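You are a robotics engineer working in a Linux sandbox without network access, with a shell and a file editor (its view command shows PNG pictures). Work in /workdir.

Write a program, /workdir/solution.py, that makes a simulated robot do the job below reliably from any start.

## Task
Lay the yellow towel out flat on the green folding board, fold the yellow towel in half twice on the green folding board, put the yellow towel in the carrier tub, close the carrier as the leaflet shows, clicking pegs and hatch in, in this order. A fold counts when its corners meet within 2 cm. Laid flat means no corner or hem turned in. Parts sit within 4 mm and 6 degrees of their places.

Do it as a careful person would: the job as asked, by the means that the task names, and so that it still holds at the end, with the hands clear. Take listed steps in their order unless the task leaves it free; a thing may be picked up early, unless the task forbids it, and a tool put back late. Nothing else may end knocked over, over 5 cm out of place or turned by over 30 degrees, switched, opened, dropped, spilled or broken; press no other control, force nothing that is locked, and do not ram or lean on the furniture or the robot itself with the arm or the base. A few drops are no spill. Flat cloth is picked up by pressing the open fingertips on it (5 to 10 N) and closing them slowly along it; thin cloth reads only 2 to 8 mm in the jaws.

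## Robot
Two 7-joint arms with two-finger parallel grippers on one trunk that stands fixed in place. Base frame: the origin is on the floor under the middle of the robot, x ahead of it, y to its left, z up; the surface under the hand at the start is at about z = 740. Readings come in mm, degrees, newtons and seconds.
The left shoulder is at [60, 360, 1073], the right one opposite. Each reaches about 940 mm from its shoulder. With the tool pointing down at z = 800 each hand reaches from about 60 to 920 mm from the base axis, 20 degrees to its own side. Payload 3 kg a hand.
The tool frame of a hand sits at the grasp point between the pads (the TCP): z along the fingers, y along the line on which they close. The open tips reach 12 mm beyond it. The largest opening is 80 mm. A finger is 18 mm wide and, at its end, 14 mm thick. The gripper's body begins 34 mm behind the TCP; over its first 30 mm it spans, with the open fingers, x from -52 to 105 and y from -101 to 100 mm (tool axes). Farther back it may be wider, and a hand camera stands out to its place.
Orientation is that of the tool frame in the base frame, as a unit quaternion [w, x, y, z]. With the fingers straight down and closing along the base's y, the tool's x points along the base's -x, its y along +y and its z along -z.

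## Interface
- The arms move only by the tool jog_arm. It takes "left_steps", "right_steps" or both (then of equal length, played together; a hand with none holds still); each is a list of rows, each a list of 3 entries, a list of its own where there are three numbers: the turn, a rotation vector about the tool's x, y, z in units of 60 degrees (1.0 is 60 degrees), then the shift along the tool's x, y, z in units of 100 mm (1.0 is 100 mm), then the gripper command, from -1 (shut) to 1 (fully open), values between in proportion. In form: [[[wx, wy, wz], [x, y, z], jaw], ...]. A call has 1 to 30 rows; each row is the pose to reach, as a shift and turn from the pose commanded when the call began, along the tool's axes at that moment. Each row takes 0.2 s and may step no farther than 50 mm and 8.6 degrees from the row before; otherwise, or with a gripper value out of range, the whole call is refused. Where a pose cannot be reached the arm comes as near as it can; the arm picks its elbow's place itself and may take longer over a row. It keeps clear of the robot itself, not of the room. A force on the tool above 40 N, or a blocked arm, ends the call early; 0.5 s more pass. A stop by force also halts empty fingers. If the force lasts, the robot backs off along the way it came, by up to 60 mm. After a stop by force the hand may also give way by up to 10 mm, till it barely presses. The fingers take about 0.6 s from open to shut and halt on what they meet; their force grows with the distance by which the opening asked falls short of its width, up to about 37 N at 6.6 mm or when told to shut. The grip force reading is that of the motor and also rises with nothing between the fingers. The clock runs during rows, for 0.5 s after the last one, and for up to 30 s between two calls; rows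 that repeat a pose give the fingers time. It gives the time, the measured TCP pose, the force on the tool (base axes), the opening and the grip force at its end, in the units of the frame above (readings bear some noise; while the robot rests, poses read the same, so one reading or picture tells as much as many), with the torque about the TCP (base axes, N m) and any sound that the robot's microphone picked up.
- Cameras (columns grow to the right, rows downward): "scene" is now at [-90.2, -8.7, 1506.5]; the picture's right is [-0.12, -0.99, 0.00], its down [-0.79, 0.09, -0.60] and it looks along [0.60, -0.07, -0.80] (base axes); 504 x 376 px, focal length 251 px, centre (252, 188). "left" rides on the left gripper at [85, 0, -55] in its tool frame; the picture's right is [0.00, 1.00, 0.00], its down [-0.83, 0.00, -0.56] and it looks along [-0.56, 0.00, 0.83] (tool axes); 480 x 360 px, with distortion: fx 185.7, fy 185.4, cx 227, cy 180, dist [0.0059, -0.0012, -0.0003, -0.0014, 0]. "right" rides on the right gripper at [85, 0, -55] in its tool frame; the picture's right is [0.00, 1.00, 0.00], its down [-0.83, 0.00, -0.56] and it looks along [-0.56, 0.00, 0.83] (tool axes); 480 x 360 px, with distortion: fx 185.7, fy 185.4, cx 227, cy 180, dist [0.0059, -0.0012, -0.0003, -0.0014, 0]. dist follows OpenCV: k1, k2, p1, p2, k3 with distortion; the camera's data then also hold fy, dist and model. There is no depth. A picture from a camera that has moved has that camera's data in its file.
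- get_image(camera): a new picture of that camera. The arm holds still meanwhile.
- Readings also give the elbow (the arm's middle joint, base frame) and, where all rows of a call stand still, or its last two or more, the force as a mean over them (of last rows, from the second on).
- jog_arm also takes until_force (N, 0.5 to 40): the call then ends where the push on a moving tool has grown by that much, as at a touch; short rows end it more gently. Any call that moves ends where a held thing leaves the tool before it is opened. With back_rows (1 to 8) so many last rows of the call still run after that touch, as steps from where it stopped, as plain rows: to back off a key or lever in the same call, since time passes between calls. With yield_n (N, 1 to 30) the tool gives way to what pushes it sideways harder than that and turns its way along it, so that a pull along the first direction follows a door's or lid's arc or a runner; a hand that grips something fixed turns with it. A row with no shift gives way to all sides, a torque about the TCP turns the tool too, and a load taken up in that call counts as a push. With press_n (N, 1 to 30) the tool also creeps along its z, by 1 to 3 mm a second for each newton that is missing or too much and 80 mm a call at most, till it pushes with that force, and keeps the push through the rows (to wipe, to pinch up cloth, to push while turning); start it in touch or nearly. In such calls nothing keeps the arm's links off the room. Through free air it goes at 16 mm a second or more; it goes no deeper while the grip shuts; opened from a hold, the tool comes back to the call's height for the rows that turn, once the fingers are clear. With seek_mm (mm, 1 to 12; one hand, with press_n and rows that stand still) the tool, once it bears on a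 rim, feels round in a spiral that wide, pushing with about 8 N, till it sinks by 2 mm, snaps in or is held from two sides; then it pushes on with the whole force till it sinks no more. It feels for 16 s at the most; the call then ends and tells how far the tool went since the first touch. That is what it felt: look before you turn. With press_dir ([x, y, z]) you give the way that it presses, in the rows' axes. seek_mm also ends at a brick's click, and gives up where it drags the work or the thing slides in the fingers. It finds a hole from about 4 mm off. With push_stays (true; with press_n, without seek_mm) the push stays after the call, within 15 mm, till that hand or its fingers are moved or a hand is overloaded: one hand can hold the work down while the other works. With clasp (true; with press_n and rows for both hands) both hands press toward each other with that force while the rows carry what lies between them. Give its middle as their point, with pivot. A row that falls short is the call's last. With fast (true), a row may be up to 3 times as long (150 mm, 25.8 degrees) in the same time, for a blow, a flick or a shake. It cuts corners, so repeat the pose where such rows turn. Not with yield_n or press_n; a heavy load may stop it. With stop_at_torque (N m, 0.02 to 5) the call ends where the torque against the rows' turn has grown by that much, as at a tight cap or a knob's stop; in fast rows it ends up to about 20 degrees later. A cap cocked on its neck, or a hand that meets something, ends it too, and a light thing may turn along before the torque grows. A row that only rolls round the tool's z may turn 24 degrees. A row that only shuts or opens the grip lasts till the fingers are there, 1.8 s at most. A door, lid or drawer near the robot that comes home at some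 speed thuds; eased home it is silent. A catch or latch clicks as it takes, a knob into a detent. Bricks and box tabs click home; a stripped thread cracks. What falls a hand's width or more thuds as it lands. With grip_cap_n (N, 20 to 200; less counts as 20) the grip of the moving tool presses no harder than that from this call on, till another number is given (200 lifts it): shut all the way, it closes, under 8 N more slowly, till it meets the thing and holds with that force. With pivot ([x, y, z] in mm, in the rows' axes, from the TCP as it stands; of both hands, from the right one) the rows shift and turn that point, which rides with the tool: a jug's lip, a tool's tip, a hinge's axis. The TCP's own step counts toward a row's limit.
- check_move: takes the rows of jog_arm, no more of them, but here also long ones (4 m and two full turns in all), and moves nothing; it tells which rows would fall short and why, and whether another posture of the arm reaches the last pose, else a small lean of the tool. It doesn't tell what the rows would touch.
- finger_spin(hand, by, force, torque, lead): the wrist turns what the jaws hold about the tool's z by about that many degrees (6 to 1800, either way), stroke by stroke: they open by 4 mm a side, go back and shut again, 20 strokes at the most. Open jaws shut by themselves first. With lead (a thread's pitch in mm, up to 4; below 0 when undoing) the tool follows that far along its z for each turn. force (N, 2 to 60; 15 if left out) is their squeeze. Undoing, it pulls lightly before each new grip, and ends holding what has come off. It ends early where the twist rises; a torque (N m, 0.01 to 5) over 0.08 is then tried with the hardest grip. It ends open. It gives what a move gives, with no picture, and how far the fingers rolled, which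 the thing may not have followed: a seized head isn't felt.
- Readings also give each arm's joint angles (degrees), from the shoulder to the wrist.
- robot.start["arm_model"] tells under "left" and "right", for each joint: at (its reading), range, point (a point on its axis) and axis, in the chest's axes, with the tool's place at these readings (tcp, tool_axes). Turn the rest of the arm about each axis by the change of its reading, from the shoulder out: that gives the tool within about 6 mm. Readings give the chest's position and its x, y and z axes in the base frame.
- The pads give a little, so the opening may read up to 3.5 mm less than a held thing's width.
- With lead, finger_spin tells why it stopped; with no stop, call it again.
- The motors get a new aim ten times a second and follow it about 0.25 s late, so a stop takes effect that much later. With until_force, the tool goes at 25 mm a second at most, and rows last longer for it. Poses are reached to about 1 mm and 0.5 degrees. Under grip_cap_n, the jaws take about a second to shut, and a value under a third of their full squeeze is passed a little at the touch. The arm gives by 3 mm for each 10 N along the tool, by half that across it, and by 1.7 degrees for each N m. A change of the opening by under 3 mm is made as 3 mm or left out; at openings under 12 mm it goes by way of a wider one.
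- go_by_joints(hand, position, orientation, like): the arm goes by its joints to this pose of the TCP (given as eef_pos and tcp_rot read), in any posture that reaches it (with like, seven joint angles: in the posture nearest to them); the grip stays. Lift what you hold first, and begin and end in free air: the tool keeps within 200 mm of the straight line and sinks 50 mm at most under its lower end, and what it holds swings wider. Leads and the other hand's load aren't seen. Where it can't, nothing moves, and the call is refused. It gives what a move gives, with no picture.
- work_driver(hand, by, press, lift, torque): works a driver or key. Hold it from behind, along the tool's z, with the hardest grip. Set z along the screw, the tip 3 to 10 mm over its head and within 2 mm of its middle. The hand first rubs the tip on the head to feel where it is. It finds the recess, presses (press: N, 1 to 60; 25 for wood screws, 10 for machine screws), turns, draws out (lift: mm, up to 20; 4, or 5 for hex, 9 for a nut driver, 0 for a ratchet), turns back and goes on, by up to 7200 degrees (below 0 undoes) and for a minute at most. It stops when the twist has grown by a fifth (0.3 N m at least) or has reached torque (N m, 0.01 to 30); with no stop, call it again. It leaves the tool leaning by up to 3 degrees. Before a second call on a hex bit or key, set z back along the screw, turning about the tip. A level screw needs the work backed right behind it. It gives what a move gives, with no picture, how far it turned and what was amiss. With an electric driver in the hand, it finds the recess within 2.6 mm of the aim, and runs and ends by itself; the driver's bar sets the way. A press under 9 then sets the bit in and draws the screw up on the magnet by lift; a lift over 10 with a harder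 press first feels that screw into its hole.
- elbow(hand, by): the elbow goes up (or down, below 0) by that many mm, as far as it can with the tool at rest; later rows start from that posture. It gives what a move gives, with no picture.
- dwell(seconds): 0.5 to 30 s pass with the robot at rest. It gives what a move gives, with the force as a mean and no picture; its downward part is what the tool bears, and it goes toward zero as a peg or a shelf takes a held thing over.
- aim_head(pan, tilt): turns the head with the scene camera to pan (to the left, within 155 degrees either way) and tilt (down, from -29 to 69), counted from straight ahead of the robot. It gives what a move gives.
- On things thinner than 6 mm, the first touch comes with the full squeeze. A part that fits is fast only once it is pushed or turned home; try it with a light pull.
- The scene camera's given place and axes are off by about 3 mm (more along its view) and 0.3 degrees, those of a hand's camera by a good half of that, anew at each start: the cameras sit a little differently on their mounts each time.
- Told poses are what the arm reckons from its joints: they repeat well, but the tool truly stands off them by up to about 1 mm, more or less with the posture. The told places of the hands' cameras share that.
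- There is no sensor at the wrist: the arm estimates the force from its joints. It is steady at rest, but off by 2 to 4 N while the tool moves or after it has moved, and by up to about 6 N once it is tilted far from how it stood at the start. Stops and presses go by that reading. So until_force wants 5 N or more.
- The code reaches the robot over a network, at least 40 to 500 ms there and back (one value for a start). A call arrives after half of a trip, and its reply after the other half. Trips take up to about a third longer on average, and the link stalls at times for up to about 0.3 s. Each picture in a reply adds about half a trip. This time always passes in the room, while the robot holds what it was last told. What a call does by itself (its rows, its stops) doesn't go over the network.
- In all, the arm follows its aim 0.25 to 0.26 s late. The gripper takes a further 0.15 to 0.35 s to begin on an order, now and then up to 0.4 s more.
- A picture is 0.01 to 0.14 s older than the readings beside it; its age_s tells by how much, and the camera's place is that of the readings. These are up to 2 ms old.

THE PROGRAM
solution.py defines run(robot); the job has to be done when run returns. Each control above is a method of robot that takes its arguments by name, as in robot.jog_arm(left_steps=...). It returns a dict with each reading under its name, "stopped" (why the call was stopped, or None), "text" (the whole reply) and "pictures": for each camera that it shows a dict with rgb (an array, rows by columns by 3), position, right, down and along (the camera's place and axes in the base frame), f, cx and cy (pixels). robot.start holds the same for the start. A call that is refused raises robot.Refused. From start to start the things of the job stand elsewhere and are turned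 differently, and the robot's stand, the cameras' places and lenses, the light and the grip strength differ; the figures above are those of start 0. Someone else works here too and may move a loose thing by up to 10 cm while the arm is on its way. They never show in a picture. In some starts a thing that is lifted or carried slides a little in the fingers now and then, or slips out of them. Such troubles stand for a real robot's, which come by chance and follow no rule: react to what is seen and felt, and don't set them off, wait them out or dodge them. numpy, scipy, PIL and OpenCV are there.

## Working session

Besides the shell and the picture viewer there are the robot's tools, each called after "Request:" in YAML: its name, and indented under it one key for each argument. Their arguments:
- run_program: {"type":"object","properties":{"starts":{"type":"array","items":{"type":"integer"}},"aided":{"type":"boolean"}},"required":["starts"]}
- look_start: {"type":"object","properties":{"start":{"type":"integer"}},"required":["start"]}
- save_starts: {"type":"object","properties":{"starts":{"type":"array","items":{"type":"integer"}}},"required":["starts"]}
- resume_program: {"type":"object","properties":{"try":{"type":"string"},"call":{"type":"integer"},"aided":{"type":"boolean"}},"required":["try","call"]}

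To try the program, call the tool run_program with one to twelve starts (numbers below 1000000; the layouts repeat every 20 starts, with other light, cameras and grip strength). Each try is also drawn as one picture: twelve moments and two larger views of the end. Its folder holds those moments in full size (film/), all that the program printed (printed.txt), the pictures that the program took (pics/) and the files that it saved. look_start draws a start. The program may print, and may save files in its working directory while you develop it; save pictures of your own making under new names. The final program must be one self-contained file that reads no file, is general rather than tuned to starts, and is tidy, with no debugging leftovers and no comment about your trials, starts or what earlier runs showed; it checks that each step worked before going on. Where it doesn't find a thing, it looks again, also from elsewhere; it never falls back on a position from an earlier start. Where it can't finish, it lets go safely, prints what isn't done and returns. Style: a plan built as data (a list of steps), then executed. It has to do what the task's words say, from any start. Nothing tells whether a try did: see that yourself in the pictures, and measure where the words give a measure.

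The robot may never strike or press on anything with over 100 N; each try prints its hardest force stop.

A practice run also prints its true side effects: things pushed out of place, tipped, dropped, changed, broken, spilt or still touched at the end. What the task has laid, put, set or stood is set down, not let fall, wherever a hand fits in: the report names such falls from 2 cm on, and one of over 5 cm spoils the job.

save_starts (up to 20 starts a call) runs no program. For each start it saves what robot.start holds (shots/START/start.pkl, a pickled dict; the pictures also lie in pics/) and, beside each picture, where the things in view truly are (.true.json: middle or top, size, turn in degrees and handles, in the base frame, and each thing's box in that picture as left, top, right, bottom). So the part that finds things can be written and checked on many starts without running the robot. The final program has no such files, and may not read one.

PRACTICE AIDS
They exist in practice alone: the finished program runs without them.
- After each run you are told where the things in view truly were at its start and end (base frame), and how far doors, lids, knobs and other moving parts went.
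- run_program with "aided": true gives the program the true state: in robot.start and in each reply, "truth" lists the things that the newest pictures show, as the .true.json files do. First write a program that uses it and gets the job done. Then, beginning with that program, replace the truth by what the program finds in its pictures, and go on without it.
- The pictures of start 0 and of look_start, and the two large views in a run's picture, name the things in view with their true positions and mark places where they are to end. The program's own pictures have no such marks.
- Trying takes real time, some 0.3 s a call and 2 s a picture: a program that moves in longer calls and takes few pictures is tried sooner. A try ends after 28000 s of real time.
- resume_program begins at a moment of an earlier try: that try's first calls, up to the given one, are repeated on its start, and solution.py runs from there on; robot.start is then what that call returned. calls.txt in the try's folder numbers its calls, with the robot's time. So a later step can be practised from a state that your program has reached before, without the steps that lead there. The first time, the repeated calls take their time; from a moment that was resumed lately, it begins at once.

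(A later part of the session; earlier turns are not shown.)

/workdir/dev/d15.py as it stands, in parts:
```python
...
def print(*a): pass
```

Request:
run_program:
  starts: [381,387,388,389,391,393,394,395,396,397,398,399]

```text
start 381: the program ran to its end; ended at 860 s after 364 calls; force stops 1, the hardest at 40 N; side effects: none; picture: runs/091_start381/film.png
truly, at the start (base frame, mm): yellow towel middle [541.0, -67.0, 764.0], its own corners [[672.0, -204.0, 759.0], [666.0, 101.0, 759.0], [501.0, -34.0, 764.0], [415.0, -198.0, 759.0]], 77% lying open; green folding board top [533.0, -49.0, 756.0], turned 90.0 degrees; carrier tub top [548.0, 278.0, 744.0], turned -90.0 degrees; carrier cover middle [489.0, -441.0, 795.0], turned -1.0 degrees; drinking bottle middle [801.0, -411.0, 757.0], turned 103.0 degrees; cover peg middle [838.0, 141.0, 750.0], turned 162.0 degrees; cover peg middle [725.0, -133.0, 750.0], turned 121.0 degrees; feeding hatch middle [745.0, -279.0, 776.0], turned 97.0 degrees; carrier tub middle [548.0, 278.0, 771.0], turned -90.0 degrees; green folding board middle [533.0, -49.0, 748.0], turned -90.0 degrees; peg block middle [735.0, 163.0, 751.0], turned -90.0 degrees; bottle block middle [741.0, -246.0, 757.0], turned -83.0 degrees
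truly, at the end (base frame, mm): yellow towel middle [545.0, 277.0, 761.0], its own corners [[605.0, 359.0, 761.0], [598.0, 347.0, 747.0], [608.0, 358.0, 749.0], [609.0, 362.0, 753.0]], 25% lying open; green folding board top [534.0, -50.0, 756.0], turned 90.0 degrees; carrier cover middle [547.0, 279.0, 848.0], turned -90.0 degrees; drinking bottle middle [633.0, 279.0, 882.0], turned -174.0 degrees; cover peg middle [402.0, 279.0, 802.0], turned 167.0 degrees; feeding hatch middle [467.0, 280.0, 873.0], turned 151.0 degrees
Could not put the towel in the tub: a layer is missing from the jaws.
The job is done.

start 387: the program ran to its end; ended at 954 s after 434 calls; force stops 0; side effects: none; picture: runs/091_start387/film.png
truly, at the start (base frame, mm): yellow towel middle [544.0, 105.0, 764.0], its own corners [[680.0, -28.0, 759.0], [665.0, 276.0, 759.0], [504.0, 137.0, 764.0], [422.0, -29.0, 759.0]], 77% lying open; green folding board top [526.0, 98.0, 756.0], turned 89.0 degrees; carrier tub top [548.0, 428.0, 744.0], turned -90.0 degrees; carrier cover middle [616.0, -346.0, 795.0], turned -83.0 degrees; drinking bottle middle [783.0, 76.0, 757.0], turned -34.0 degrees; cover peg middle [781.0, 199.0, 750.0], turned -135.0 degrees; cover peg middle [772.0, 419.0, 750.0], turned 138.0 degrees; feeding hatch middle [764.0, -99.0, 776.0], turned 103.0 degrees; bottle block middle [757.0, -67.0, 757.0], turned -77.0 degrees; carrier tub middle [548.0, 428.0, 771.0], turned -90.0 degrees; green folding board middle [526.0, 98.0, 748.0], turned -91.0 degrees; peg block middle [735.0, 313.0, 751.0], turned -90.0 degrees; leaflet middle [920.0, 112.0, 873.0], turned -91.0 degrees
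truly, at the end (base frame, mm): yellow towel middle [547.0, 431.0, 760.0], its own corners [[606.0, 513.0, 763.0], [604.0, 508.0, 747.0], [613.0, 512.0, 752.0], [619.0, 510.0, 757.0]], 25% lying open; green folding board top [526.0, 98.0, 756.0], turned 89.0 degrees; carrier cover middle [549.0, 429.0, 848.0], turned -90.0 degrees; drinking bottle middle [635.0, 429.0, 882.0], turned -174.0 degrees; feeding hatch middle [469.0, 429.0, 873.0], turned 67.0 degrees
truly, parts that move: door lever turns from 0 (shut) to 40 (open) degrees: -0 at the start, -0 to -0 on the way, -0 at the end
Could not stand the bottle in the cover: the left hand was stopped in row 4 (left hand): the held thing left the tool; the commanded pose is now the measured one.
The job is done.

start 388: the program ran to its end; ended at 921 s after 434 calls; force stops 0; side effects: none; picture: runs/091_start388/film.png
truly, at the start (base frame, mm): yellow towel middle [435.0, 110.0, 764.0], its own corners [[575.0, -19.0, 759.0], [550.0, 285.0, 759.0], [394.0, 141.0, 764.0], [317.0, -28.0, 759.0]], 77% lying open; green folding board top [438.0, 98.0, 756.0], turned 90.0 degrees; carrier tub top [448.0, 428.0, 744.0], turned -90.0 degrees; carrier cover middle [437.0, -243.0, 795.0], turned -91.0 degrees; drinking bottle middle [635.0, -87.0, 790.0], turned -90.0 degrees; cover peg middle [703.0, 370.0, 750.0], turned -170.0 degrees; cover peg middle [649.0, 187.0, 750.0], turned -170.0 degrees; feeding hatch middle [635.0, -158.0, 776.0], turned 90.0 degrees; carrier tub middle [448.0, 428.0, 771.0], turned -90.0 degrees; peg block middle [635.0, 313.0, 751.0], turned -90.0 degrees; green folding board middle [438.0, 98.0, 748.0], turned -90.0 degrees
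truly, at the end (base frame, mm): yellow towel middle [437.0, 421.0, 761.0], its own corners [[504.0, 499.0, 762.0], [500.0, 495.0, 747.0], [513.0, 494.0, 751.0], [504.0, 500.0, 756.0]], 24% lying open; green folding board top [438.0, 98.0, 756.0], turned 90.0 degrees; carrier cover middle [441.0, 426.0, 848.0], turned -90.0 degrees; drinking bottle middle [525.0, 426.0, 882.0], turned -36.0 degrees; feeding hatch middle [361.0, 425.0, 873.0], turned 98.0 degrees
Could not click the far peg in: the peg far has moved.
Could not click the hatch in: the hatch does not go in.
The job is done.

start 389: the program ran to its end; ended at 918 s after 394 calls; force stops 0; side effects: none; picture: runs/091_start389/film.png
truly, at the start (base frame, mm): yellow towel middle [433.0, -56.0, 764.0], its own corners [[570.0, -188.0, 759.0], [553.0, 116.0, 759.0], [393.0, -24.0, 764.0], [312.0, -191.0, 759.0]], 77% lying open; green folding board top [434.0, -47.0, 756.0], turned 89.0 degrees; carrier tub top [448.0, 278.0, 744.0], turned -90.0 degrees; carrier cover middle [445.0, -463.0, 795.0], turned -88.0 degrees; drinking bottle middle [634.0, -127.0, 757.0], turned 137.0 degrees; cover peg middle [639.0, -18.0, 750.0], turned 143.0 degrees; cover peg middle [668.0, 57.0, 750.0], turned -6.0 degrees; feeding hatch middle [638.0, -294.0, 776.0], turned 92.0 degrees; peg block middle [635.0, 163.0, 751.0], turned -90.0 degrees; carrier tub middle [448.0, 278.0, 771.0], turned -90.0 degrees; bottle block middle [636.0, -261.0, 757.0], turned -88.0 degrees; green folding board middle [434.0, -47.0, 748.0], turned -91.0 degrees; leaflet middle [819.0, -80.0, 873.0], turned -90.0 degrees
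truly, at the end (base frame, mm): yellow towel middle [441.0, 270.0, 759.0], its own corners [[509.0, 343.0, 765.0], [504.0, 346.0, 747.0], [514.0, 346.0, 752.0], [517.0, 342.0, 758.0]], 25% lying open; green folding board top [434.0, -47.0, 756.0], turned 89.0 degrees; carrier cover middle [444.0, 276.0, 848.0], turned -90.0 degrees; drinking bottle middle [529.0, 276.0, 882.0], turned -82.0 degrees; cover peg middle [299.0, 275.0, 802.0], turned 170.0 degrees; feeding hatch middle [364.0, 275.0, 873.0], turned -177.0 degrees
truly, parts that move: door lever turns from 0 (shut) to 40 (open) degrees: -0 at the start, -0 to -0 on the way, -0 at the end
Could not click the hatch in: the hatch does not go in.
The job is done.

start 391: the program ran to its end; ended at 888 s after 387 calls; force stops 0; side effects: none; picture: runs/091_start391/film.png
truly, at the start (base frame, mm): yellow towel middle [488.0, -14.0, 764.0], its own corners [[620.0, -151.0, 759.0], [613.0, 154.0, 759.0], [448.0, 19.0, 764.0], [362.0, -145.0, 759.0]], 78% lying open; green folding board top [488.0, -2.0, 756.0], turned 90.0 degrees; carrier tub top [498.0, 328.0, 744.0], turned -90.0 degrees; carrier cover middle [498.0, -337.0, 795.0], turned -90.0 degrees; drinking bottle middle [781.0, -301.0, 757.0], turned 166.0 degrees; cover peg middle [702.0, 113.0, 750.0], turned 134.0 degrees; cover peg middle [690.0, 29.0, 750.0], turned -80.0 degrees; feeding hatch middle [685.0, -250.0, 776.0], turned 90.0 degrees; carrier tub middle [498.0, 328.0, 771.0], turned -90.0 degrees; peg block middle [685.0, 213.0, 751.0], turned -90.0 degrees; bottle block middle [685.0, -217.0, 757.0], turned -90.0 degrees; green folding board middle [488.0, -2.0, 748.0], turned -90.0 degrees
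truly, at the end (base frame, mm): yellow towel middle [496.0, 322.0, 759.0], its own corners [[563.0, 397.0, 764.0], [565.0, 393.0, 747.0], [573.0, 392.0, 752.0], [572.0, 395.0, 758.0]], 25% lying open; green folding board top [488.0, -2.0, 756.0], turned 90.0 degrees; carrier cover middle [497.0, 327.0, 848.0], turned -91.0 degrees; drinking bottle middle [582.0, 326.0, 882.0], turned -147.0 degrees; feeding hatch middle [417.0, 328.0, 873.0], turned 144.0 degrees
truly, parts that move: door lever turns from 0 (shut) to 40 (open) degrees: -0 at the start, -0 to -0 on the way, -0 at the end
The job is done.

start 393: the program ran to its end; ended at 756 s after 354 calls; force stops 2, the hardest at 40 N; side effects: none; picture: runs/091_start393/film.png
truly, at the start (base frame, mm): yellow towel middle [437.0, -14.0, 764.0], its own corners [[574.0, -146.0, 759.0], [557.0, 158.0, 759.0], [397.0, 18.0, 764.0], [316.0, -149.0, 759.0]], 78% lying open; green folding board top [433.0, 7.0, 756.0], turned 89.0 degrees; carrier tub top [448.0, 328.0, 744.0], turned -90.0 degrees; carrier cover middle [435.0, -385.0, 795.0], turned 175.0 degrees; drinking bottle middle [640.0, -365.0, 757.0], turned -96.0 degrees; cover peg middle [665.0, 61.0, 750.0], turned -74.0 degrees; cover peg middle [638.0, -62.0, 750.0], turned -62.0 degrees; feeding hatch middle [647.0, -241.0, 776.0], turned 94.0 degrees; peg block middle [635.0, 213.0, 751.0], turned -90.0 degrees; bottle block middle [644.0, -208.0, 757.0], turned -86.0 degrees; carrier tub middle [448.0, 328.0, 771.0], turned -90.0 degrees; green folding board middle [433.0, 7.0, 748.0], turned -91.0 degrees; leaflet middle [813.0, -38.0, 873.0], turned -86.0 degrees
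truly, at the end (base frame, mm): yellow towel middle [448.0, 329.0, 760.0], its own corners [[507.0, 412.0, 763.0], [504.0, 408.0, 747.0], [518.0, 411.0, 754.0], [517.0, 406.0, 759.0]], 24% lying open; green folding board top [434.0, 7.0, 756.0], turned 89.0 degrees; carrier cover middle [450.0, 329.0, 848.0], turned -90.0 degrees; drinking bottle middle [535.0, 329.0, 882.0], turned -162.0 degrees; cover peg middle [303.0, 329.0, 802.0], turned -170.0 degrees; feeding hatch middle [370.0, 329.0, 873.0], turned 157.0 degrees
truly, parts that move: door lever turns from 0 (shut) to 40 (open) degrees: -0 at the start, -0 to -0 on the way, -0 at the end
The job is done.

start 394: the program ran to its end; ended at 706 s after 341 calls; force stops 4, the hardest at 40 N; side effects: none; picture: runs/091_start394/film.png
truly, at the start (base frame, mm): yellow towel middle [542.0, 79.0, 764.0], its own corners [[674.0, -58.0, 759.0], [667.0, 247.0, 759.0], [502.0, 112.0, 764.0], [416.0, -52.0, 759.0]], 77% lying open; green folding board top [538.0, 98.0, 756.0], turned 90.0 degrees; carrier tub top [548.0, 428.0, 744.0], turned -90.0 degrees; carrier cover middle [537.0, -267.0, 795.0], turned -94.0 degrees; drinking bottle middle [741.0, 155.0, 757.0], turned -9.0 degrees; cover peg middle [783.0, 55.0, 750.0], turned 1.0 degrees; cover peg middle [735.0, -28.0, 750.0], turned -106.0 degrees; feeding hatch middle [756.0, -188.0, 776.0], turned 86.0 degrees; carrier tub middle [548.0, 428.0, 771.0], turned -90.0 degrees; green folding board middle [538.0, 98.0, 748.0], turned -90.0 degrees; peg block middle [735.0, 313.0, 751.0], turned -90.0 degrees; bottle block middle [759.0, -155.0, 757.0], turned -94.0 degrees
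truly, at the end (base frame, mm): yellow towel middle [544.0, 423.0, 760.0], its own corners [[605.0, 504.0, 765.0], [598.0, 504.0, 747.0], [609.0, 508.0, 752.0], [612.0, 506.0, 757.0]], 24% lying open; green folding board top [538.0, 98.0, 756.0], turned 90.0 degrees; carrier cover middle [546.0, 428.0, 848.0], turned -90.0 degrees; drinking bottle middle [631.0, 428.0, 882.0], turned -162.0 degrees; cover peg middle [693.0, 428.0, 802.0], turned 12.0 degrees; feeding hatch middle [466.0, 428.0, 873.0], turned 119.0 degrees
The job is done.

start 395: the program ran to its end; ended at 770 s after 374 calls; force stops 0; side effects: none; picture: runs/091_start395/film.png
truly, at the start (base frame, mm): yellow towel middle [435.0, -76.0, 764.0], its own corners [[565.0, -215.0, 759.0], [562.0, 90.0, 759.0], [396.0, -42.0, 764.0], [307.0, -206.0, 759.0]], 76% lying open; green folding board top [438.0, -102.0, 756.0], turned 90.0 degrees; carrier tub top [448.0, 228.0, 744.0], turned -90.0 degrees; carrier cover middle [430.0, -466.0, 795.0], turned -90.0 degrees; drinking bottle middle [630.0, -101.0, 757.0], turned 175.0 degrees; cover peg middle [641.0, 229.0, 750.0], turned -73.0 degrees; cover peg middle [636.0, -13.0, 750.0], turned -28.0 degrees; feeding hatch middle [635.0, -350.0, 776.0], turned 90.0 degrees; carrier tub middle [448.0, 228.0, 771.0], turned -90.0 degrees; peg block middle [635.0, 113.0, 751.0], turned -90.0 degrees; bottle block middle [635.0, -317.0, 757.0], turned -90.0 degrees; leaflet middle [799.0, -203.0, 873.0], turned -85.0 degrees; green folding board middle [438.0, -102.0, 748.0], turned -90.0 degrees
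truly, at the end (base frame, mm): yellow towel middle [447.0, 225.0, 760.0], its own corners [[515.0, 298.0, 765.0], [505.0, 305.0, 747.0], [515.0, 307.0, 752.0], [516.0, 299.0, 758.0]], 24% lying open; green folding board top [438.0, -102.0, 756.0], turned 90.0 degrees; carrier cover middle [447.0, 229.0, 848.0], turned -90.0 degrees; drinking bottle middle [532.0, 229.0, 882.0], turned -42.0 degrees; cover peg middle [302.0, 227.0, 802.0], turned 104.0 degrees; cover peg middle [594.0, 228.0, 802.0], turned 12.0 degrees; feeding hatch middle [367.0, 228.0, 873.0], turned 144.0 degrees
truly, parts that move: door lever turns from 0 (shut) to 40 (open) degrees: -0 at the start, -0 to -0 on the way, -0 at the end
Could not set the cover on the tub: the right hand does not get down to the cover.
The job is done.

start 396: the program ran to its end; ended at 872 s after 396 calls; force stops 0; side effects: none; picture: runs/091_start396/film.png
truly, at the start (base frame, mm): yellow towel middle [499.0, -77.0, 764.0], its own corners [[635.0, -210.0, 759.0], [620.0, 95.0, 759.0], [459.0, -45.0, 764.0], [378.0, -211.0, 759.0]], 78% lying open; green folding board top [482.0, -107.0, 756.0], turned 89.0 degrees; carrier tub top [498.0, 228.0, 744.0], turned -90.0 degrees; carrier cover middle [493.0, -453.0, 795.0], turned -91.0 degrees; drinking bottle middle [734.0, -164.0, 757.0], turned -4.0 degrees; cover peg middle [710.0, -73.0, 750.0], turned 44.0 degrees; cover peg middle [692.0, 22.0, 750.0], turned -47.0 degrees; feeding hatch middle [685.0, -350.0, 776.0], turned 90.0 degrees; peg block middle [685.0, 113.0, 751.0], turned -90.0 degrees; carrier tub middle [498.0, 228.0, 771.0], turned -90.0 degrees; green folding board middle [482.0, -107.0, 748.0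], turned -91.0 degrees; leaflet middle [849.0, -30.0, 873.0], turned -90.0 degrees; bottle block middle [685.0, -317.0, 757.0], turned -90.0 degrees
truly, at the end (base frame, mm): yellow towel middle [496.0, 224.0, 761.0], its own corners [[563.0, 298.0, 764.0], [558.0, 300.0, 747.0], [570.0, 300.0, 751.0], [566.0, 298.0, 757.0]], 24% lying open; green folding board top [483.0, -107.0, 756.0], turned 89.0 degrees; carrier cover middle [497.0, 228.0, 848.0], turned -91.0 degrees; drinking bottle middle [582.0, 227.0, 882.0], turned -44.0 degrees; cover peg middle [351.0, 229.0, 802.0], turned 166.0 degrees; feeding hatch middle [417.0, 229.0, 873.0], turned 167.0 degrees
truly, parts that move: door lever turns from 0 (shut) to 40 (open) degrees: -0 at the start, -0 to -0 on the way, -0 at the end
Could not stand the bottle in the cover: the bottle has moved.
The job is done.

start 397: the program ran to its end; ended at 893 s after 366 calls; force stops 0; side effects: none; picture: runs/091_start397/film.png
truly, at the start (base frame, mm): yellow towel middle [432.0, -8.0, 764.0], its own corners [[563.0, -146.0, 759.0], [558.0, 159.0, 759.0], [392.0, 25.0, 764.0], [305.0, -138.0, 759.0]], 77% lying open; green folding board top [419.0, 1.0, 756.0], turned 91.0 degrees; carrier tub top [448.0, 328.0, 744.0], turned -90.0 degrees; carrier cover middle [430.0, -334.0, 795.0], turned -91.0 degrees; drinking bottle middle [728.0, -259.0, 757.0], turned 53.0 degrees; cover peg middle [619.0, -54.0, 750.0], turned 20.0 degrees; cover peg middle [628.0, 2.0, 750.0], turned -57.0 degrees; feeding hatch middle [635.0, -250.0, 776.0], turned 90.0 degrees; carrier tub middle [448.0, 328.0, 771.0], turned -90.0 degrees; bottle block middle [635.0, -217.0, 757.0],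 turned -90.0 degrees; peg block middle [635.0, 213.0, 751.0], turned -90.0 degrees; green folding board middle [419.0, 1.0, 748.0], turned -89.0 degrees; leaflet middle [818.0, 34.0, 873.0], turned -88.0 degrees
truly, at the end (base frame, mm): yellow towel middle [450.0, 324.0, 761.0], its own corners [[502.0, 404.0, 765.0], [501.0, 398.0, 747.0], [506.0, 409.0, 752.0], [518.0, 402.0, 755.0]], 25% lying open; green folding board top [419.0, 1.0, 756.0], turned 91.0 degrees; carrier cover middle [448.0, 329.0, 848.0], turned -90.0 degrees; drinking bottle middle [534.0, 329.0, 882.0], turned -162.0 degrees; cover peg middle [302.0, 329.0, 802.0], turned -169.0 degrees; feeding hatch middle [368.0, 330.0, 873.0], turned 126.0 degrees
truly, parts that move: door lever turns from 0 (shut) to 40 (open) degrees: -0 at the start, -0 to -0 on the way, -0 at the end
The job is done.

start 398: the program ran to its end; ended at 729 s after 346 calls; force stops 0; side effects: none; picture: runs/091_start398/film.png
truly, at the start (base frame, mm): yellow towel middle [490.0, 47.0, 764.0], its own corners [[628.0, -83.0, 759.0], [608.0, 221.0, 759.0], [449.0, 79.0, 764.0], [371.0, -89.0, 759.0]], 77% lying open; green folding board top [478.0, 46.0, 756.0], turned 91.0 degrees; carrier tub top [498.0, 378.0, 744.0], turned -90.0 degrees; carrier cover middle [498.0, -287.0, 795.0], turned -90.0 degrees; drinking bottle middle [687.0, 54.0, 757.0], turned -3.0 degrees; cover peg middle [669.0, 173.0, 750.0], turned -178.0 degrees; cover peg middle [743.0, 284.0, 750.0], turned -67.0 degrees; feeding hatch middle [721.0, -207.0, 776.0], turned 56.0 degrees; carrier tub middle [498.0, 378.0, 771.0], turned -90.0 degrees; peg block middle [685.0, 263.0, 751.0], turned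 -90.0 degrees; green folding board middle [478.0, 46.0, 748.0], turned -89.0 degrees; bottle block middle [739.0, -180.0, 757.0], turned -124.0 degrees; leaflet middle [874.0, 134.0, 873.0], turned -89.0 degrees
truly, at the end (base frame, mm): yellow towel middle [493.0, 379.0, 760.0], its own corners [[550.0, 460.0, 763.0], [554.0, 454.0, 747.0], [562.0, 457.0, 752.0], [562.0, 457.0, 758.0]], 25% lying open; green folding board top [478.0, 46.0, 756.0], turned 91.0 degrees; carrier cover middle [495.0, 379.0, 848.0], turned -90.0 degrees; drinking bottle middle [580.0, 379.0, 882.0], turned -55.0 degrees; feeding hatch middle [415.0, 379.0, 873.0], turned 110.0 degrees
The job is done.

start 399: the program ran to its end; ended at 874 s after 352 calls; force stops 0; side effects: none; picture: runs/091_start399/film.png
truly, at the start (base frame, mm): yellow towel middle [544.0, -45.0, 764.0], its own corners [[680.0, -178.0, 759.0], [665.0, 126.0, 759.0], [504.0, -13.0, 764.0], [422.0, -179.0, 759.0]], 77% lying open; green folding board top [529.0, -61.0, 756.0], turned 90.0 degrees; carrier tub top [548.0, 278.0, 744.0], turned -90.0 degrees; carrier cover middle [536.0, -394.0, 795.0], turned -92.0 degrees; drinking bottle middle [792.0, -394.0, 757.0], turned -50.0 degrees; cover peg middle [743.0, 63.0, 750.0], turned 177.0 degrees; cover peg middle [721.0, -102.0, 750.0], turned -34.0 degrees; feeding hatch middle [735.0, -300.0, 776.0], turned 90.0 degrees; carrier tub middle [548.0, 278.0, 771.0], turned -90.0 degrees; bottle block middle [735.0, -267.0, 757.0], turned -90.0 degrees; peg block middle [735.0, 163.0, 751.0], turned -90.0 degrees; green folding board middle [529.0, -61.0, 748.0], turned -90.0 degrees; leaflet middle [906.0, -53.0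, 873.0], turned -96.0 degrees
truly, at the end (base frame, mm): yellow towel middle [548.0, 275.0, 761.0], its own corners [[601.0, 357.0, 762.0], [603.0, 350.0, 747.0], [608.0, 355.0, 752.0], [617.0, 352.0, 756.0]], 25% lying open; green folding board top [530.0, -61.0, 756.0], turned 90.0 degrees; carrier cover middle [547.0, 280.0, 848.0], turned -90.0 degrees; drinking bottle middle [632.0, 281.0, 882.0], turned -162.0 degrees; cover peg middle [402.0, 279.0, 802.0], turned 169.0 degrees; feeding hatch middle [467.0, 280.0, 873.0], turned 145.0 degrees
The job is done.
```

```bash
cd /workdir; python3 - <<'E'
import numpy as np, itertools
C={381:[[605,359,761],[598,347,747],[608,358,749],[609,362,753]],
387:[[606,513,763],[604,508,747],[613,512,752],[619,510,757]],
388:[[504,499,762],[500,495,747],[513,494,751],[504,500,756]],
389:[[509,343,765],[504,346,747],[514,346,752],[517,342,758]],
391:[[563,397,764],[565,393,747],[573,392,752],[572,395,758]],
393:[[507,412,763],[504,408,747],[518,411,754],[517,406,759]],
394:[[605,504,765],[598,504,747],[609,508,752],[612,506,757]],
395:[[515,298,765],[505,305,747],[515,307,752],[516,299,758]],
396:[[563,298,764],[558,300,747],[570,300,751],[566,298,757]],
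397:[[502,404,765],[501,398,747],[506,409,752],[518,402,755]],
398:[[550,460,763],[554,454,747],[562,457,752],[562,457,758]],
399:[[601,357,762],[603,350,747],[608,355,752],[617,352,756]]}
for s,c in C.items():
    c=np.array(c,float)
    P=list(itertools.combinations(range(4),2))
    print(s, round(max(np.linalg.norm((c[a]-c[b])[:2]) for a,b in P),1), round(max(np.linalg.norm(c[a]-c[b]) for a,b in P),1))
E
ls runs/091_start381; for s in 381 393 394; do echo == $s; grep -n -i "force\|stopp" runs/091_start$s/calls.txt | grep -v until_force | head -10; done; head -5 runs/091_start394/calls.txt
```

```text
381 18.6 19.7
387 15.1 18.1
388 13.0 16.0
389 13.6 18.9
391 11.2 17.6
393 14.3 17.8
394 14.1 19.3
395 12.5 21.7
396 12.0 17.8
397 17.5 19.2
398 12.4 17.5
399 16.8 17.8
calls.txt
film
film.png
pics
printed.txt
solution.py
== 381
== 393
== 394
1 2.9 s go_by_joints
2 5.9 s go_by_joints
3 8.8 s go_by_joints
4 8.9 s get_image
5 13.2 s go_by_joints
```

View /workdir/runs/091_start394/film.png

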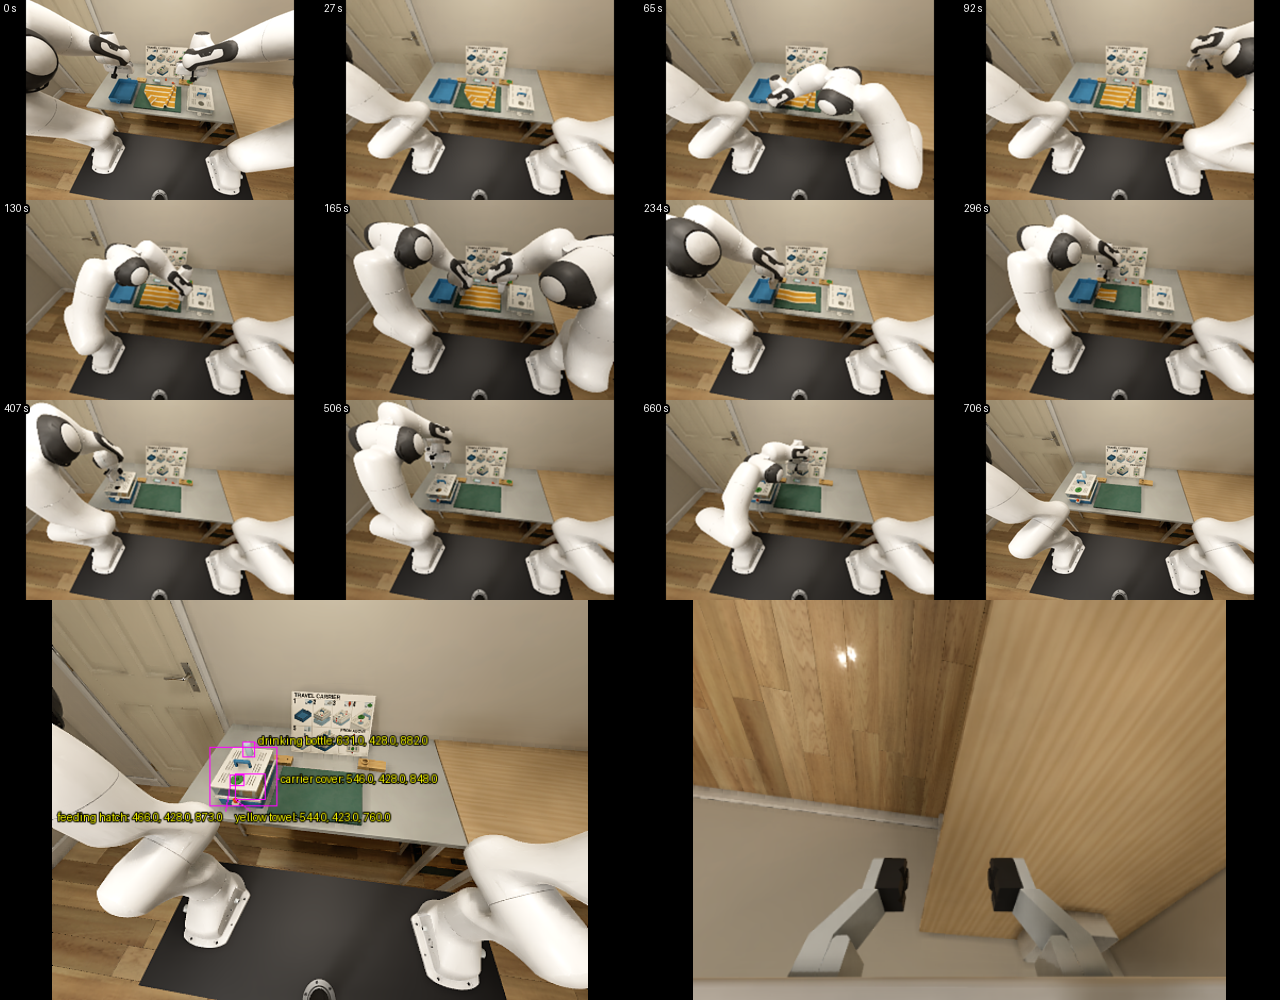

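View /workdir/runs/091_start388/film.png

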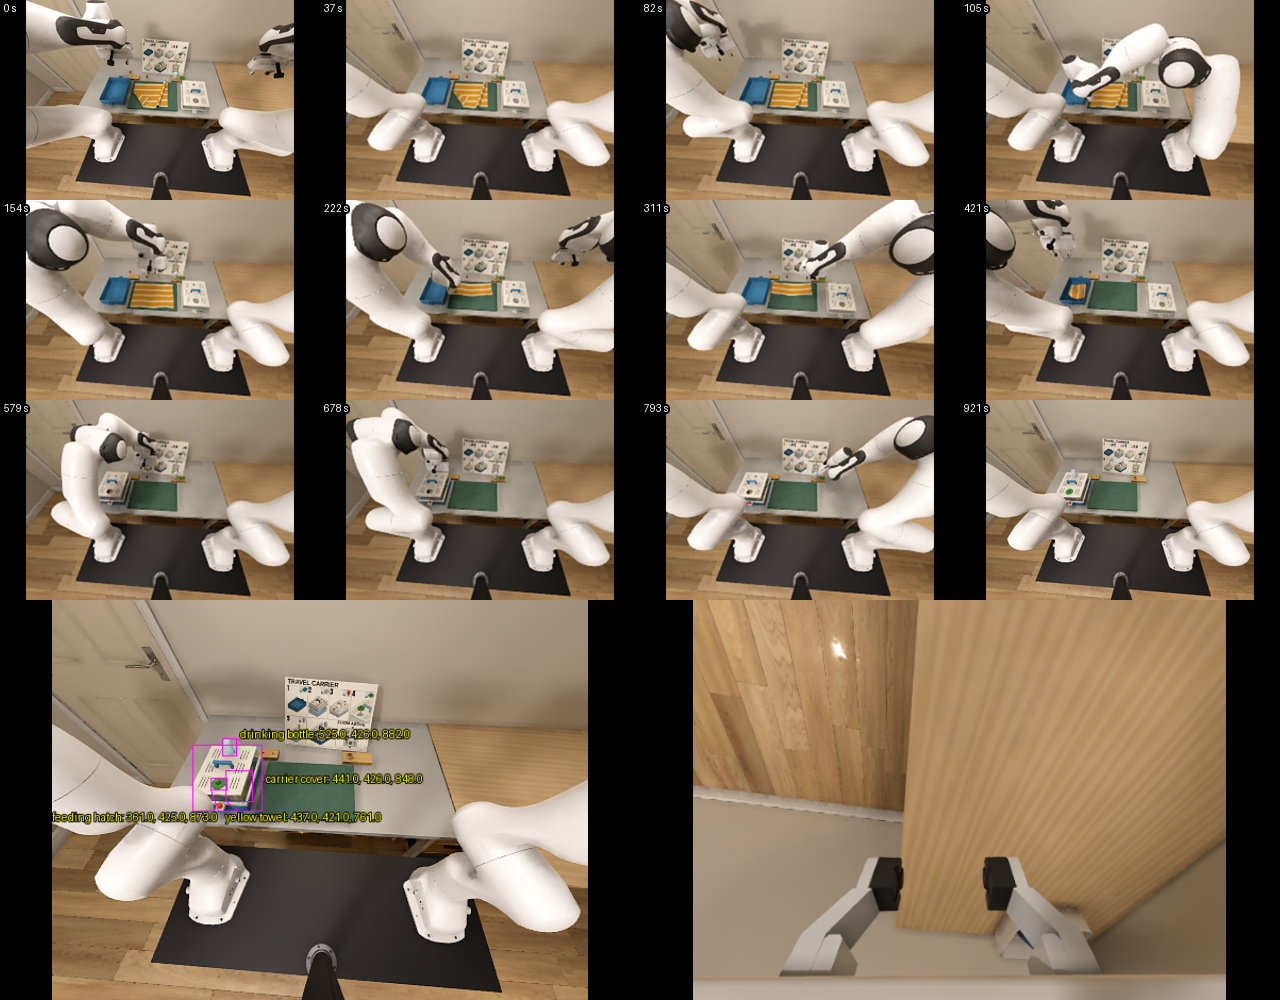

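```bash
cd /workdir; for s in 381 393 394; do echo == $s; awk '{ $1=$1; if (NF>4) print }' runs/091_start$s/calls.txt | head -20; cat runs/091_start$s/printed.txt; done; ls runs/091_start394/pics | head -60 | tr '\n' ' '; echo; grep -n "stopped" solution.py
```

```text
== 381
Could not put the towel in the tub: a layer is missing from the jaws.
The job is done.
== 393
The job is done.
== 394
The job is done.
000_left.json 000_left.png 000_right.json 000_right.png 000_scene.json 000_scene.png 005_scene.json 005_scene.png 007_left.json 007_left.png 011_right.json 011_right.png 015_left.json 015_left.png 018_left.json 018_left.png 043_left.json 043_left.png 065_left.json 065_left.png 076_left.json 076_left.png 089_left.json 089_left.png 117_left.json 117_left.png 138_left.json 138_left.png 144_right.json 144_right.png 163_left.json 163_left.png 176_left.json 176_left.png 179_left.json 179_left.png 182_left.json 182_left.png 198_scene.json 198_scene.png 210_left.json 210_left.png 215_right.json 215_right.png 219_left.json 219_left.png 221_left.json 221_left.png 237_left.json 237_left.png 239_left.json 239_left.png 242_left.json 242_left.png 247_left.json 247_left.png 262_left.json 262_left.png 265_left.json 265_left.png 
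586:        """Play rows of (pose, opening) for one or both hands; tells why it stopped, if it did."""
600:            if self.reading['stopped']:
601:                return self.reading['stopped']
619:        """Go through the poses; being stopped on the way or falling short is trouble."""
620:        stopped = self.through({hand: poses}, **options)
621:        if stopped or np.linalg.norm((self.pose(hand) - poses[-1])[:3, 3]) > within:
622:            raise Trouble(f"the {hand} hand was {stopped or 'at the end of its reach'}")
637:                if self.reading['stopped']:
638:                    raise Trouble(f"the {hand} hand was {self.reading['stopped']}")
1343:        stopped = self.hands.follow({hand: [(frame(point, rotation), 0) for point in points]
1345:        if stopped:
1346:            raise Trouble(f'with the towel, the hand was {stopped}')
1951:        stopped = self.hands.jaws([hand], *[0] * rows, press_n=force, press_dir=down, **options)
1952:        return not stopped and 'out of reach' not in self.hands.reading['text']
```

```bash
cd /workdir; grep -n -i "open(\|pickle\|truth\|debug\|imwrite\|start [0-9]\|trial\|earlier run\|print(" solution.py; echo; sed -n 1,30p solution.py; echo ...; tail -90 solution.py
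```

```text
2169:            print(f'Could not {step.words}: {trouble}.')
2181:    print('Not done: ' + '; '.join(step.words for step in left) + '.' if left else 'The job is done.')

"""Fold the towel twice, lay it in the tub and close the carrier as the leaflet shows.

Lengths are in mm, angles in degrees, forces in newtons; poses are 4 x 4 frames.
"""
import collections
import itertools

import cv2
import numpy as np
from scipy.optimize import least_squares, minimize
from scipy.spatial.transform import Rotation

X, Y, Z = np.eye(3)
LEFT, RIGHT = HANDS = ('left', 'right')
SIDE = {LEFT: 1, RIGHT: -1}
OTHER = {LEFT: RIGHT, RIGHT: LEFT}

# The robot.
TIP = 12.0
OPEN = 80.0
CAMERA_AT = np.array([85.0, 0.0, -55.0])
CAMERA_LEAN = 34.2
PAD_MIDDLE = (0.4, 5.0, 1.9)
ELBOW_RANGE = (32.0, 166.0)
JOINT_ROOM = 22.0
OTHER_SHOULDER_ROOM = 275.0
NEAR_SINGULAR = 0.04
POSTURES = ((0, 15, 0, 120, 0, 50, -45), (45, 25, -55, 120, 25, 50, -45), (-45, 25, 55, 120, -25, 50, -45),
            (-45, 10, 55, 155, 140, -10, -130), (25, 10, -45, 158, -125, -10, 90), (-25, 75, 60, 55, -65, 75, -90),
            (-60, 8, 50, 160, -140, 0, -60), (60, 8, -50, 160, 140, 0, -100), (-94, -14, 85, 159, -142, -25, -50),
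...
            if lack > 3.5:
                raise Trouble(f'the {name} stands proud')
        if 'pop' in hands.heard:
            hands.forget('pop')
            for other in self.fitted:
                if self.press_home(other) > 3.5:
                    raise Trouble(f'the {other} has come loose')


# ---------------------------------------------------------------- the job

# back: how many steps earlier the work is taken up again after trouble.
Step = collections.namedtuple('Step', 'words worker action arguments back', defaults=((), 0))

PLAN = [
    Step('find the things', 'eyes', 'take_stock'),
    Step('lay the towel out flat on the board', 'towel', 'lay_flat'),
    Step('fold the towel in half', 'towel', 'fold_once', back=1),
    Step('bring the corners of the first fold together', 'towel', 'even_up', back=2),
    Step('make room for the second fold', 'job', 'make_room'),
    Step('fold the towel in half again', 'towel', 'fold_twice', back=2),
    Step('bring the corners of the second fold together', 'towel', 'match_corners', back=3),
    Step('put the towel in the tub', 'towel', 'stow'),
    Step('see that the towel lies in the tub', 'towel', 'tuck_in', back=1),
    Step('set the cover on the tub', 'parts', 'place', ('cover',)),
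    Step('click the near peg in', 'parts', 'click_in', ('peg near',)),
    Step('click the far peg in', 'parts', 'click_in', ('peg far',)),
    Step('click the hatch in', 'parts', 'click_in', ('hatch',)),
    Step('stand the bottle in the cover', 'parts', 'place', ('bottle',)),
    Step('take the hands away', 'job', 'retire'),
]
TRIES = 6


class Job:
    """Works through a plan, trying a step again after trouble."""

    def __init__(self, robot):
        self.hands = Hands(robot)
        self.eyes = Eyes(robot, self.hands)
        self.towel, self.parts, self.job = Towel(self.hands, self.eyes), Parts(self.hands, self.eyes), self

    def make_room(self):
        for _ in range(3):
            self.eyes.look('cover')
            movable = [name for name in self.towel.in_the_way() if name in HOMES]
            if not movable:
                return
            self.eyes.look(movable[0])
            self.parts.put_aside(movable[0], -self.towel.shape.left)

    def retire(self):
        for hand in HANDS:
            self.hands.park(hand)

    def attempt(self, action, *arguments):
        """Run an action; tells what went wrong, if anything did."""
        try:
            action(*arguments)
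        except Exception as setback:
            return str(setback) or repr(setback)
        return None

    def recover(self):
        """Set down what is held, and leave the hands open and off the things."""
        for action in (self.parts.put_back, self.towel.release, self.hands.lift_off):
            self.attempt(action)

    def execute(self, plan):
        """Gives the steps that are not done."""
        failures, number = collections.Counter(), 0
        while number < len(plan):
            step = plan[number]
            trouble = self.attempt(getattr(getattr(self, step.worker), step.action), *step.arguments)
            if trouble is None:
                number += 1
                continue
            print(f'Could not {step.words}: {trouble}.')
            self.recover()
            failures[number] += 1
            if failures[number] == TRIES:
                self.attempt(self.retire)
                break
            number -= step.back
        return plan[number:]


def run(robot):
    left = Job(robot).execute(PLAN)
    print('Not done: ' + '; '.join(step.words for step in left) + '.' if left else 'The job is done.')
```

```bash
cd /workdir; sed -n 580,665p solution.py; grep -n "press_n\|until_force" solution.py
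```

```text
                                 for number, cost in enumerate(rated[hand][0] + prices))
        if not np.isfinite(cost):
            raise Trouble(f'there is no room to work at {courses[0][0][:3, 3].round()}')
        return hand, number, rated[hand][1][number]

    def follow(self, paths, **options):
        """Play rows of (pose, opening) for one or both hands; tells why it stopped, if it did."""
        count = len(next(iter(paths.values())))
        origins = {hand: self.pose(hand) for hand in paths}
        for first in range(0, count, 30):
            steps = {}
            for hand, path in paths.items():
                rows = path[first:first + 30]
                local = np.linalg.inv(origins[hand]) @ np.array([pose for pose, _ in rows])
                turns = np.degrees(Rotation.from_matrix(local[:, :3, :3]).as_rotvec()) / 60
                steps[hand + '_steps'] = [[spin.tolist(), (pose[:3, 3] / 100).tolist(), 2 * float(opening) / OPEN - 1]
                                          for spin, pose, (_, opening) in zip(turns, local, rows)]
                origins[hand], self.grip[hand] = rows[-1]
            self.reading = self.robot.jog_arm(**steps, **options)
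            self.heard += str(self.reading.get('heard') or '')
            if self.reading['stopped']:
                return self.reading['stopped']
        return None

    def through(self, ways, step=40.0, opening=None, hold=0, **options):
        """Go along straight lines through lists of poses, the hands keeping pace."""
        here = {hand: self.pose(hand) for hand in ways}
        paths = {hand: [] for hand in ways}
        for goals in zip(*ways.values()):
            legs = list(zip(ways, goals))
            count = int(max(max(np.linalg.norm(goal[:3, 3] - here[hand][:3, 3]) / step,
                                angle_between(here[hand], goal) / 8) for hand, goal in legs)) + 1
            for hand, goal in legs:
                grip = self.grip[hand] if opening is None else opening
                paths[hand] += [(blend(here[hand], goal, (row + 1) / count), grip) for row in range(count)]
                here[hand] = goal
        return self.follow({hand: path + path[-1:] * hold for hand, path in paths.items()}, **options)

    def move(self, hand, *poses, within=6.0, **options):
        """Go through the poses; being stopped on the way or falling short is trouble."""
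        stopped = self.through({hand: poses}, **options)
        if stopped or np.linalg.norm((self.pose(hand) - poses[-1])[:3, 3]) > within:
            raise Trouble(f"the {hand} hand was {stopped or 'at the end of its reach'}")

    def jaws(self, hands, *openings, **options):
        return self.follow({hand: [(self.pose(hand), opening) for opening in openings] for hand in hands}, **options)

    def swing(self, hand, pose, angles, halvings=3):
        """Go by the joints to a pose in a given posture; in two halves where the way bends much or is refused."""
        postures = np.linspace(self.angles(hand), angles, 9)
        path = self.arms[hand].forward(postures)[0]
        bow = path[:, :3, 3] - np.linspace(path[0], path[-1], 9)[:, :3, 3]
        if not halvings or np.linalg.norm(bow, axis=1).max() < 190 and path[:, 2, 3].min() > path[::8, 2, 3].min() - 40:
            x, y, z, w = Rotation.from_matrix(pose[:3, :3]).as_quat()
            try:
                self.reading = self.robot.go_by_joints(hand=hand, position=pose[:3, 3].tolist(),
                                                       orientation=[w, x, y, z], like=angles.tolist())
                if self.reading['stopped']:
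                    raise Trouble(f"the {hand} hand was {self.reading['stopped']}")
                return
            except self.robot.Refused:
                if not halvings:
                    raise
        self.swing(hand, path[4], postures[4], halvings - 1)
        self.swing(hand, pose, angles, halvings - 1)

    def rises(self, hand, pose, posture):
        """The free ways up from a pose, each with its price and last posture; a cramped arm may tilt and reach out."""
        arm, found = self.arms[hand], []
        out = unit(at_height(pose[:3, 3] - arm.points[0], 0))
        least = min(self.room(hand, posture[None], self.grip[hand])[0], 5) - 2
        for tilt, bend in ((0, np.inf), (0.2, np.inf), (0.12, 45)):
            way, angles, worst = [pose], posture[None], 0.0
            for lift in np.arange(0, max(1100 - pose[2, 3], 1), 17.0):
                drift = max(lift - bend, 0)
                if lift:
                    way = way + [frame(pose[:3, 3] + lift * Z + drift * out,
                                       turn(np.cross(out, Z), tilt * lift + 0.15 * drift) @ pose[:3, :3])]
                    angles, (strain,) = arm.refine(way[-1][None], angles, 6)
                    worst = max(worst, min(strain, 20))
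                    if worst > 6 and lift > 35 or self.room(hand, angles, self.grip[hand])[0] < least:
                        break
                if not tilt or drift or lift and np.isinf(bend):
                    price = lift + 4 * max(CRUISE - way[-1][2, 3], 0) + 20 * worst + 60 * (tilt > 0) + 25 * (drift > 0)
                    found.append((price, way, angles[0]))
            if lift > 120:
1319:        self.hands.follow({hand: [(self.hands.pose(hand), self.hands.grip[hand])] * 6 for hand in poses}, press_n=force)
1324:            if not self.hands.follow(paths, press_n=force):
1361:        self.hands.through({hand: [shifted(self.hands.pose(hand), shifts[hand])] for hand in poses}, step=5, press_n=6)
1401:        self.hands.through({hand: [frame(start, rotation)]}, step=10, until_force=6)
1403:        self.hands.jaws([hand], *[0] * 8, press_n=6)
1643:            self.hands.through({hand: [frame(start, rotation), frame(end, rotation)]}, step=8, until_force=8)
1654:                           for hand in holding}, step=6, until_force=8)
1903:        hands.move(hand, hover(goal, 0.4), step=15, until_force=12)
1904:        if hands.through({hand: [goal]}, step=5, until_force=10):
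1934:            self.hands.through({move.hand: [shifted(reach.pose, -0.5 * Z)]}, step=3, until_force=7)
1951:        stopped = self.hands.jaws([hand], *[0] * rows, press_n=force, press_dir=down, **options)
1988:        hands.through({hand: [shifted(pose, -4 * Z)]}, step=1.5, until_force=7)
2010:        hands.through({move.hand: way_in}, step=2, until_force=7)
2040:        hands.through({hand: [shifted(pose, -2 * Z)]}, step=3, until_force=7)
```

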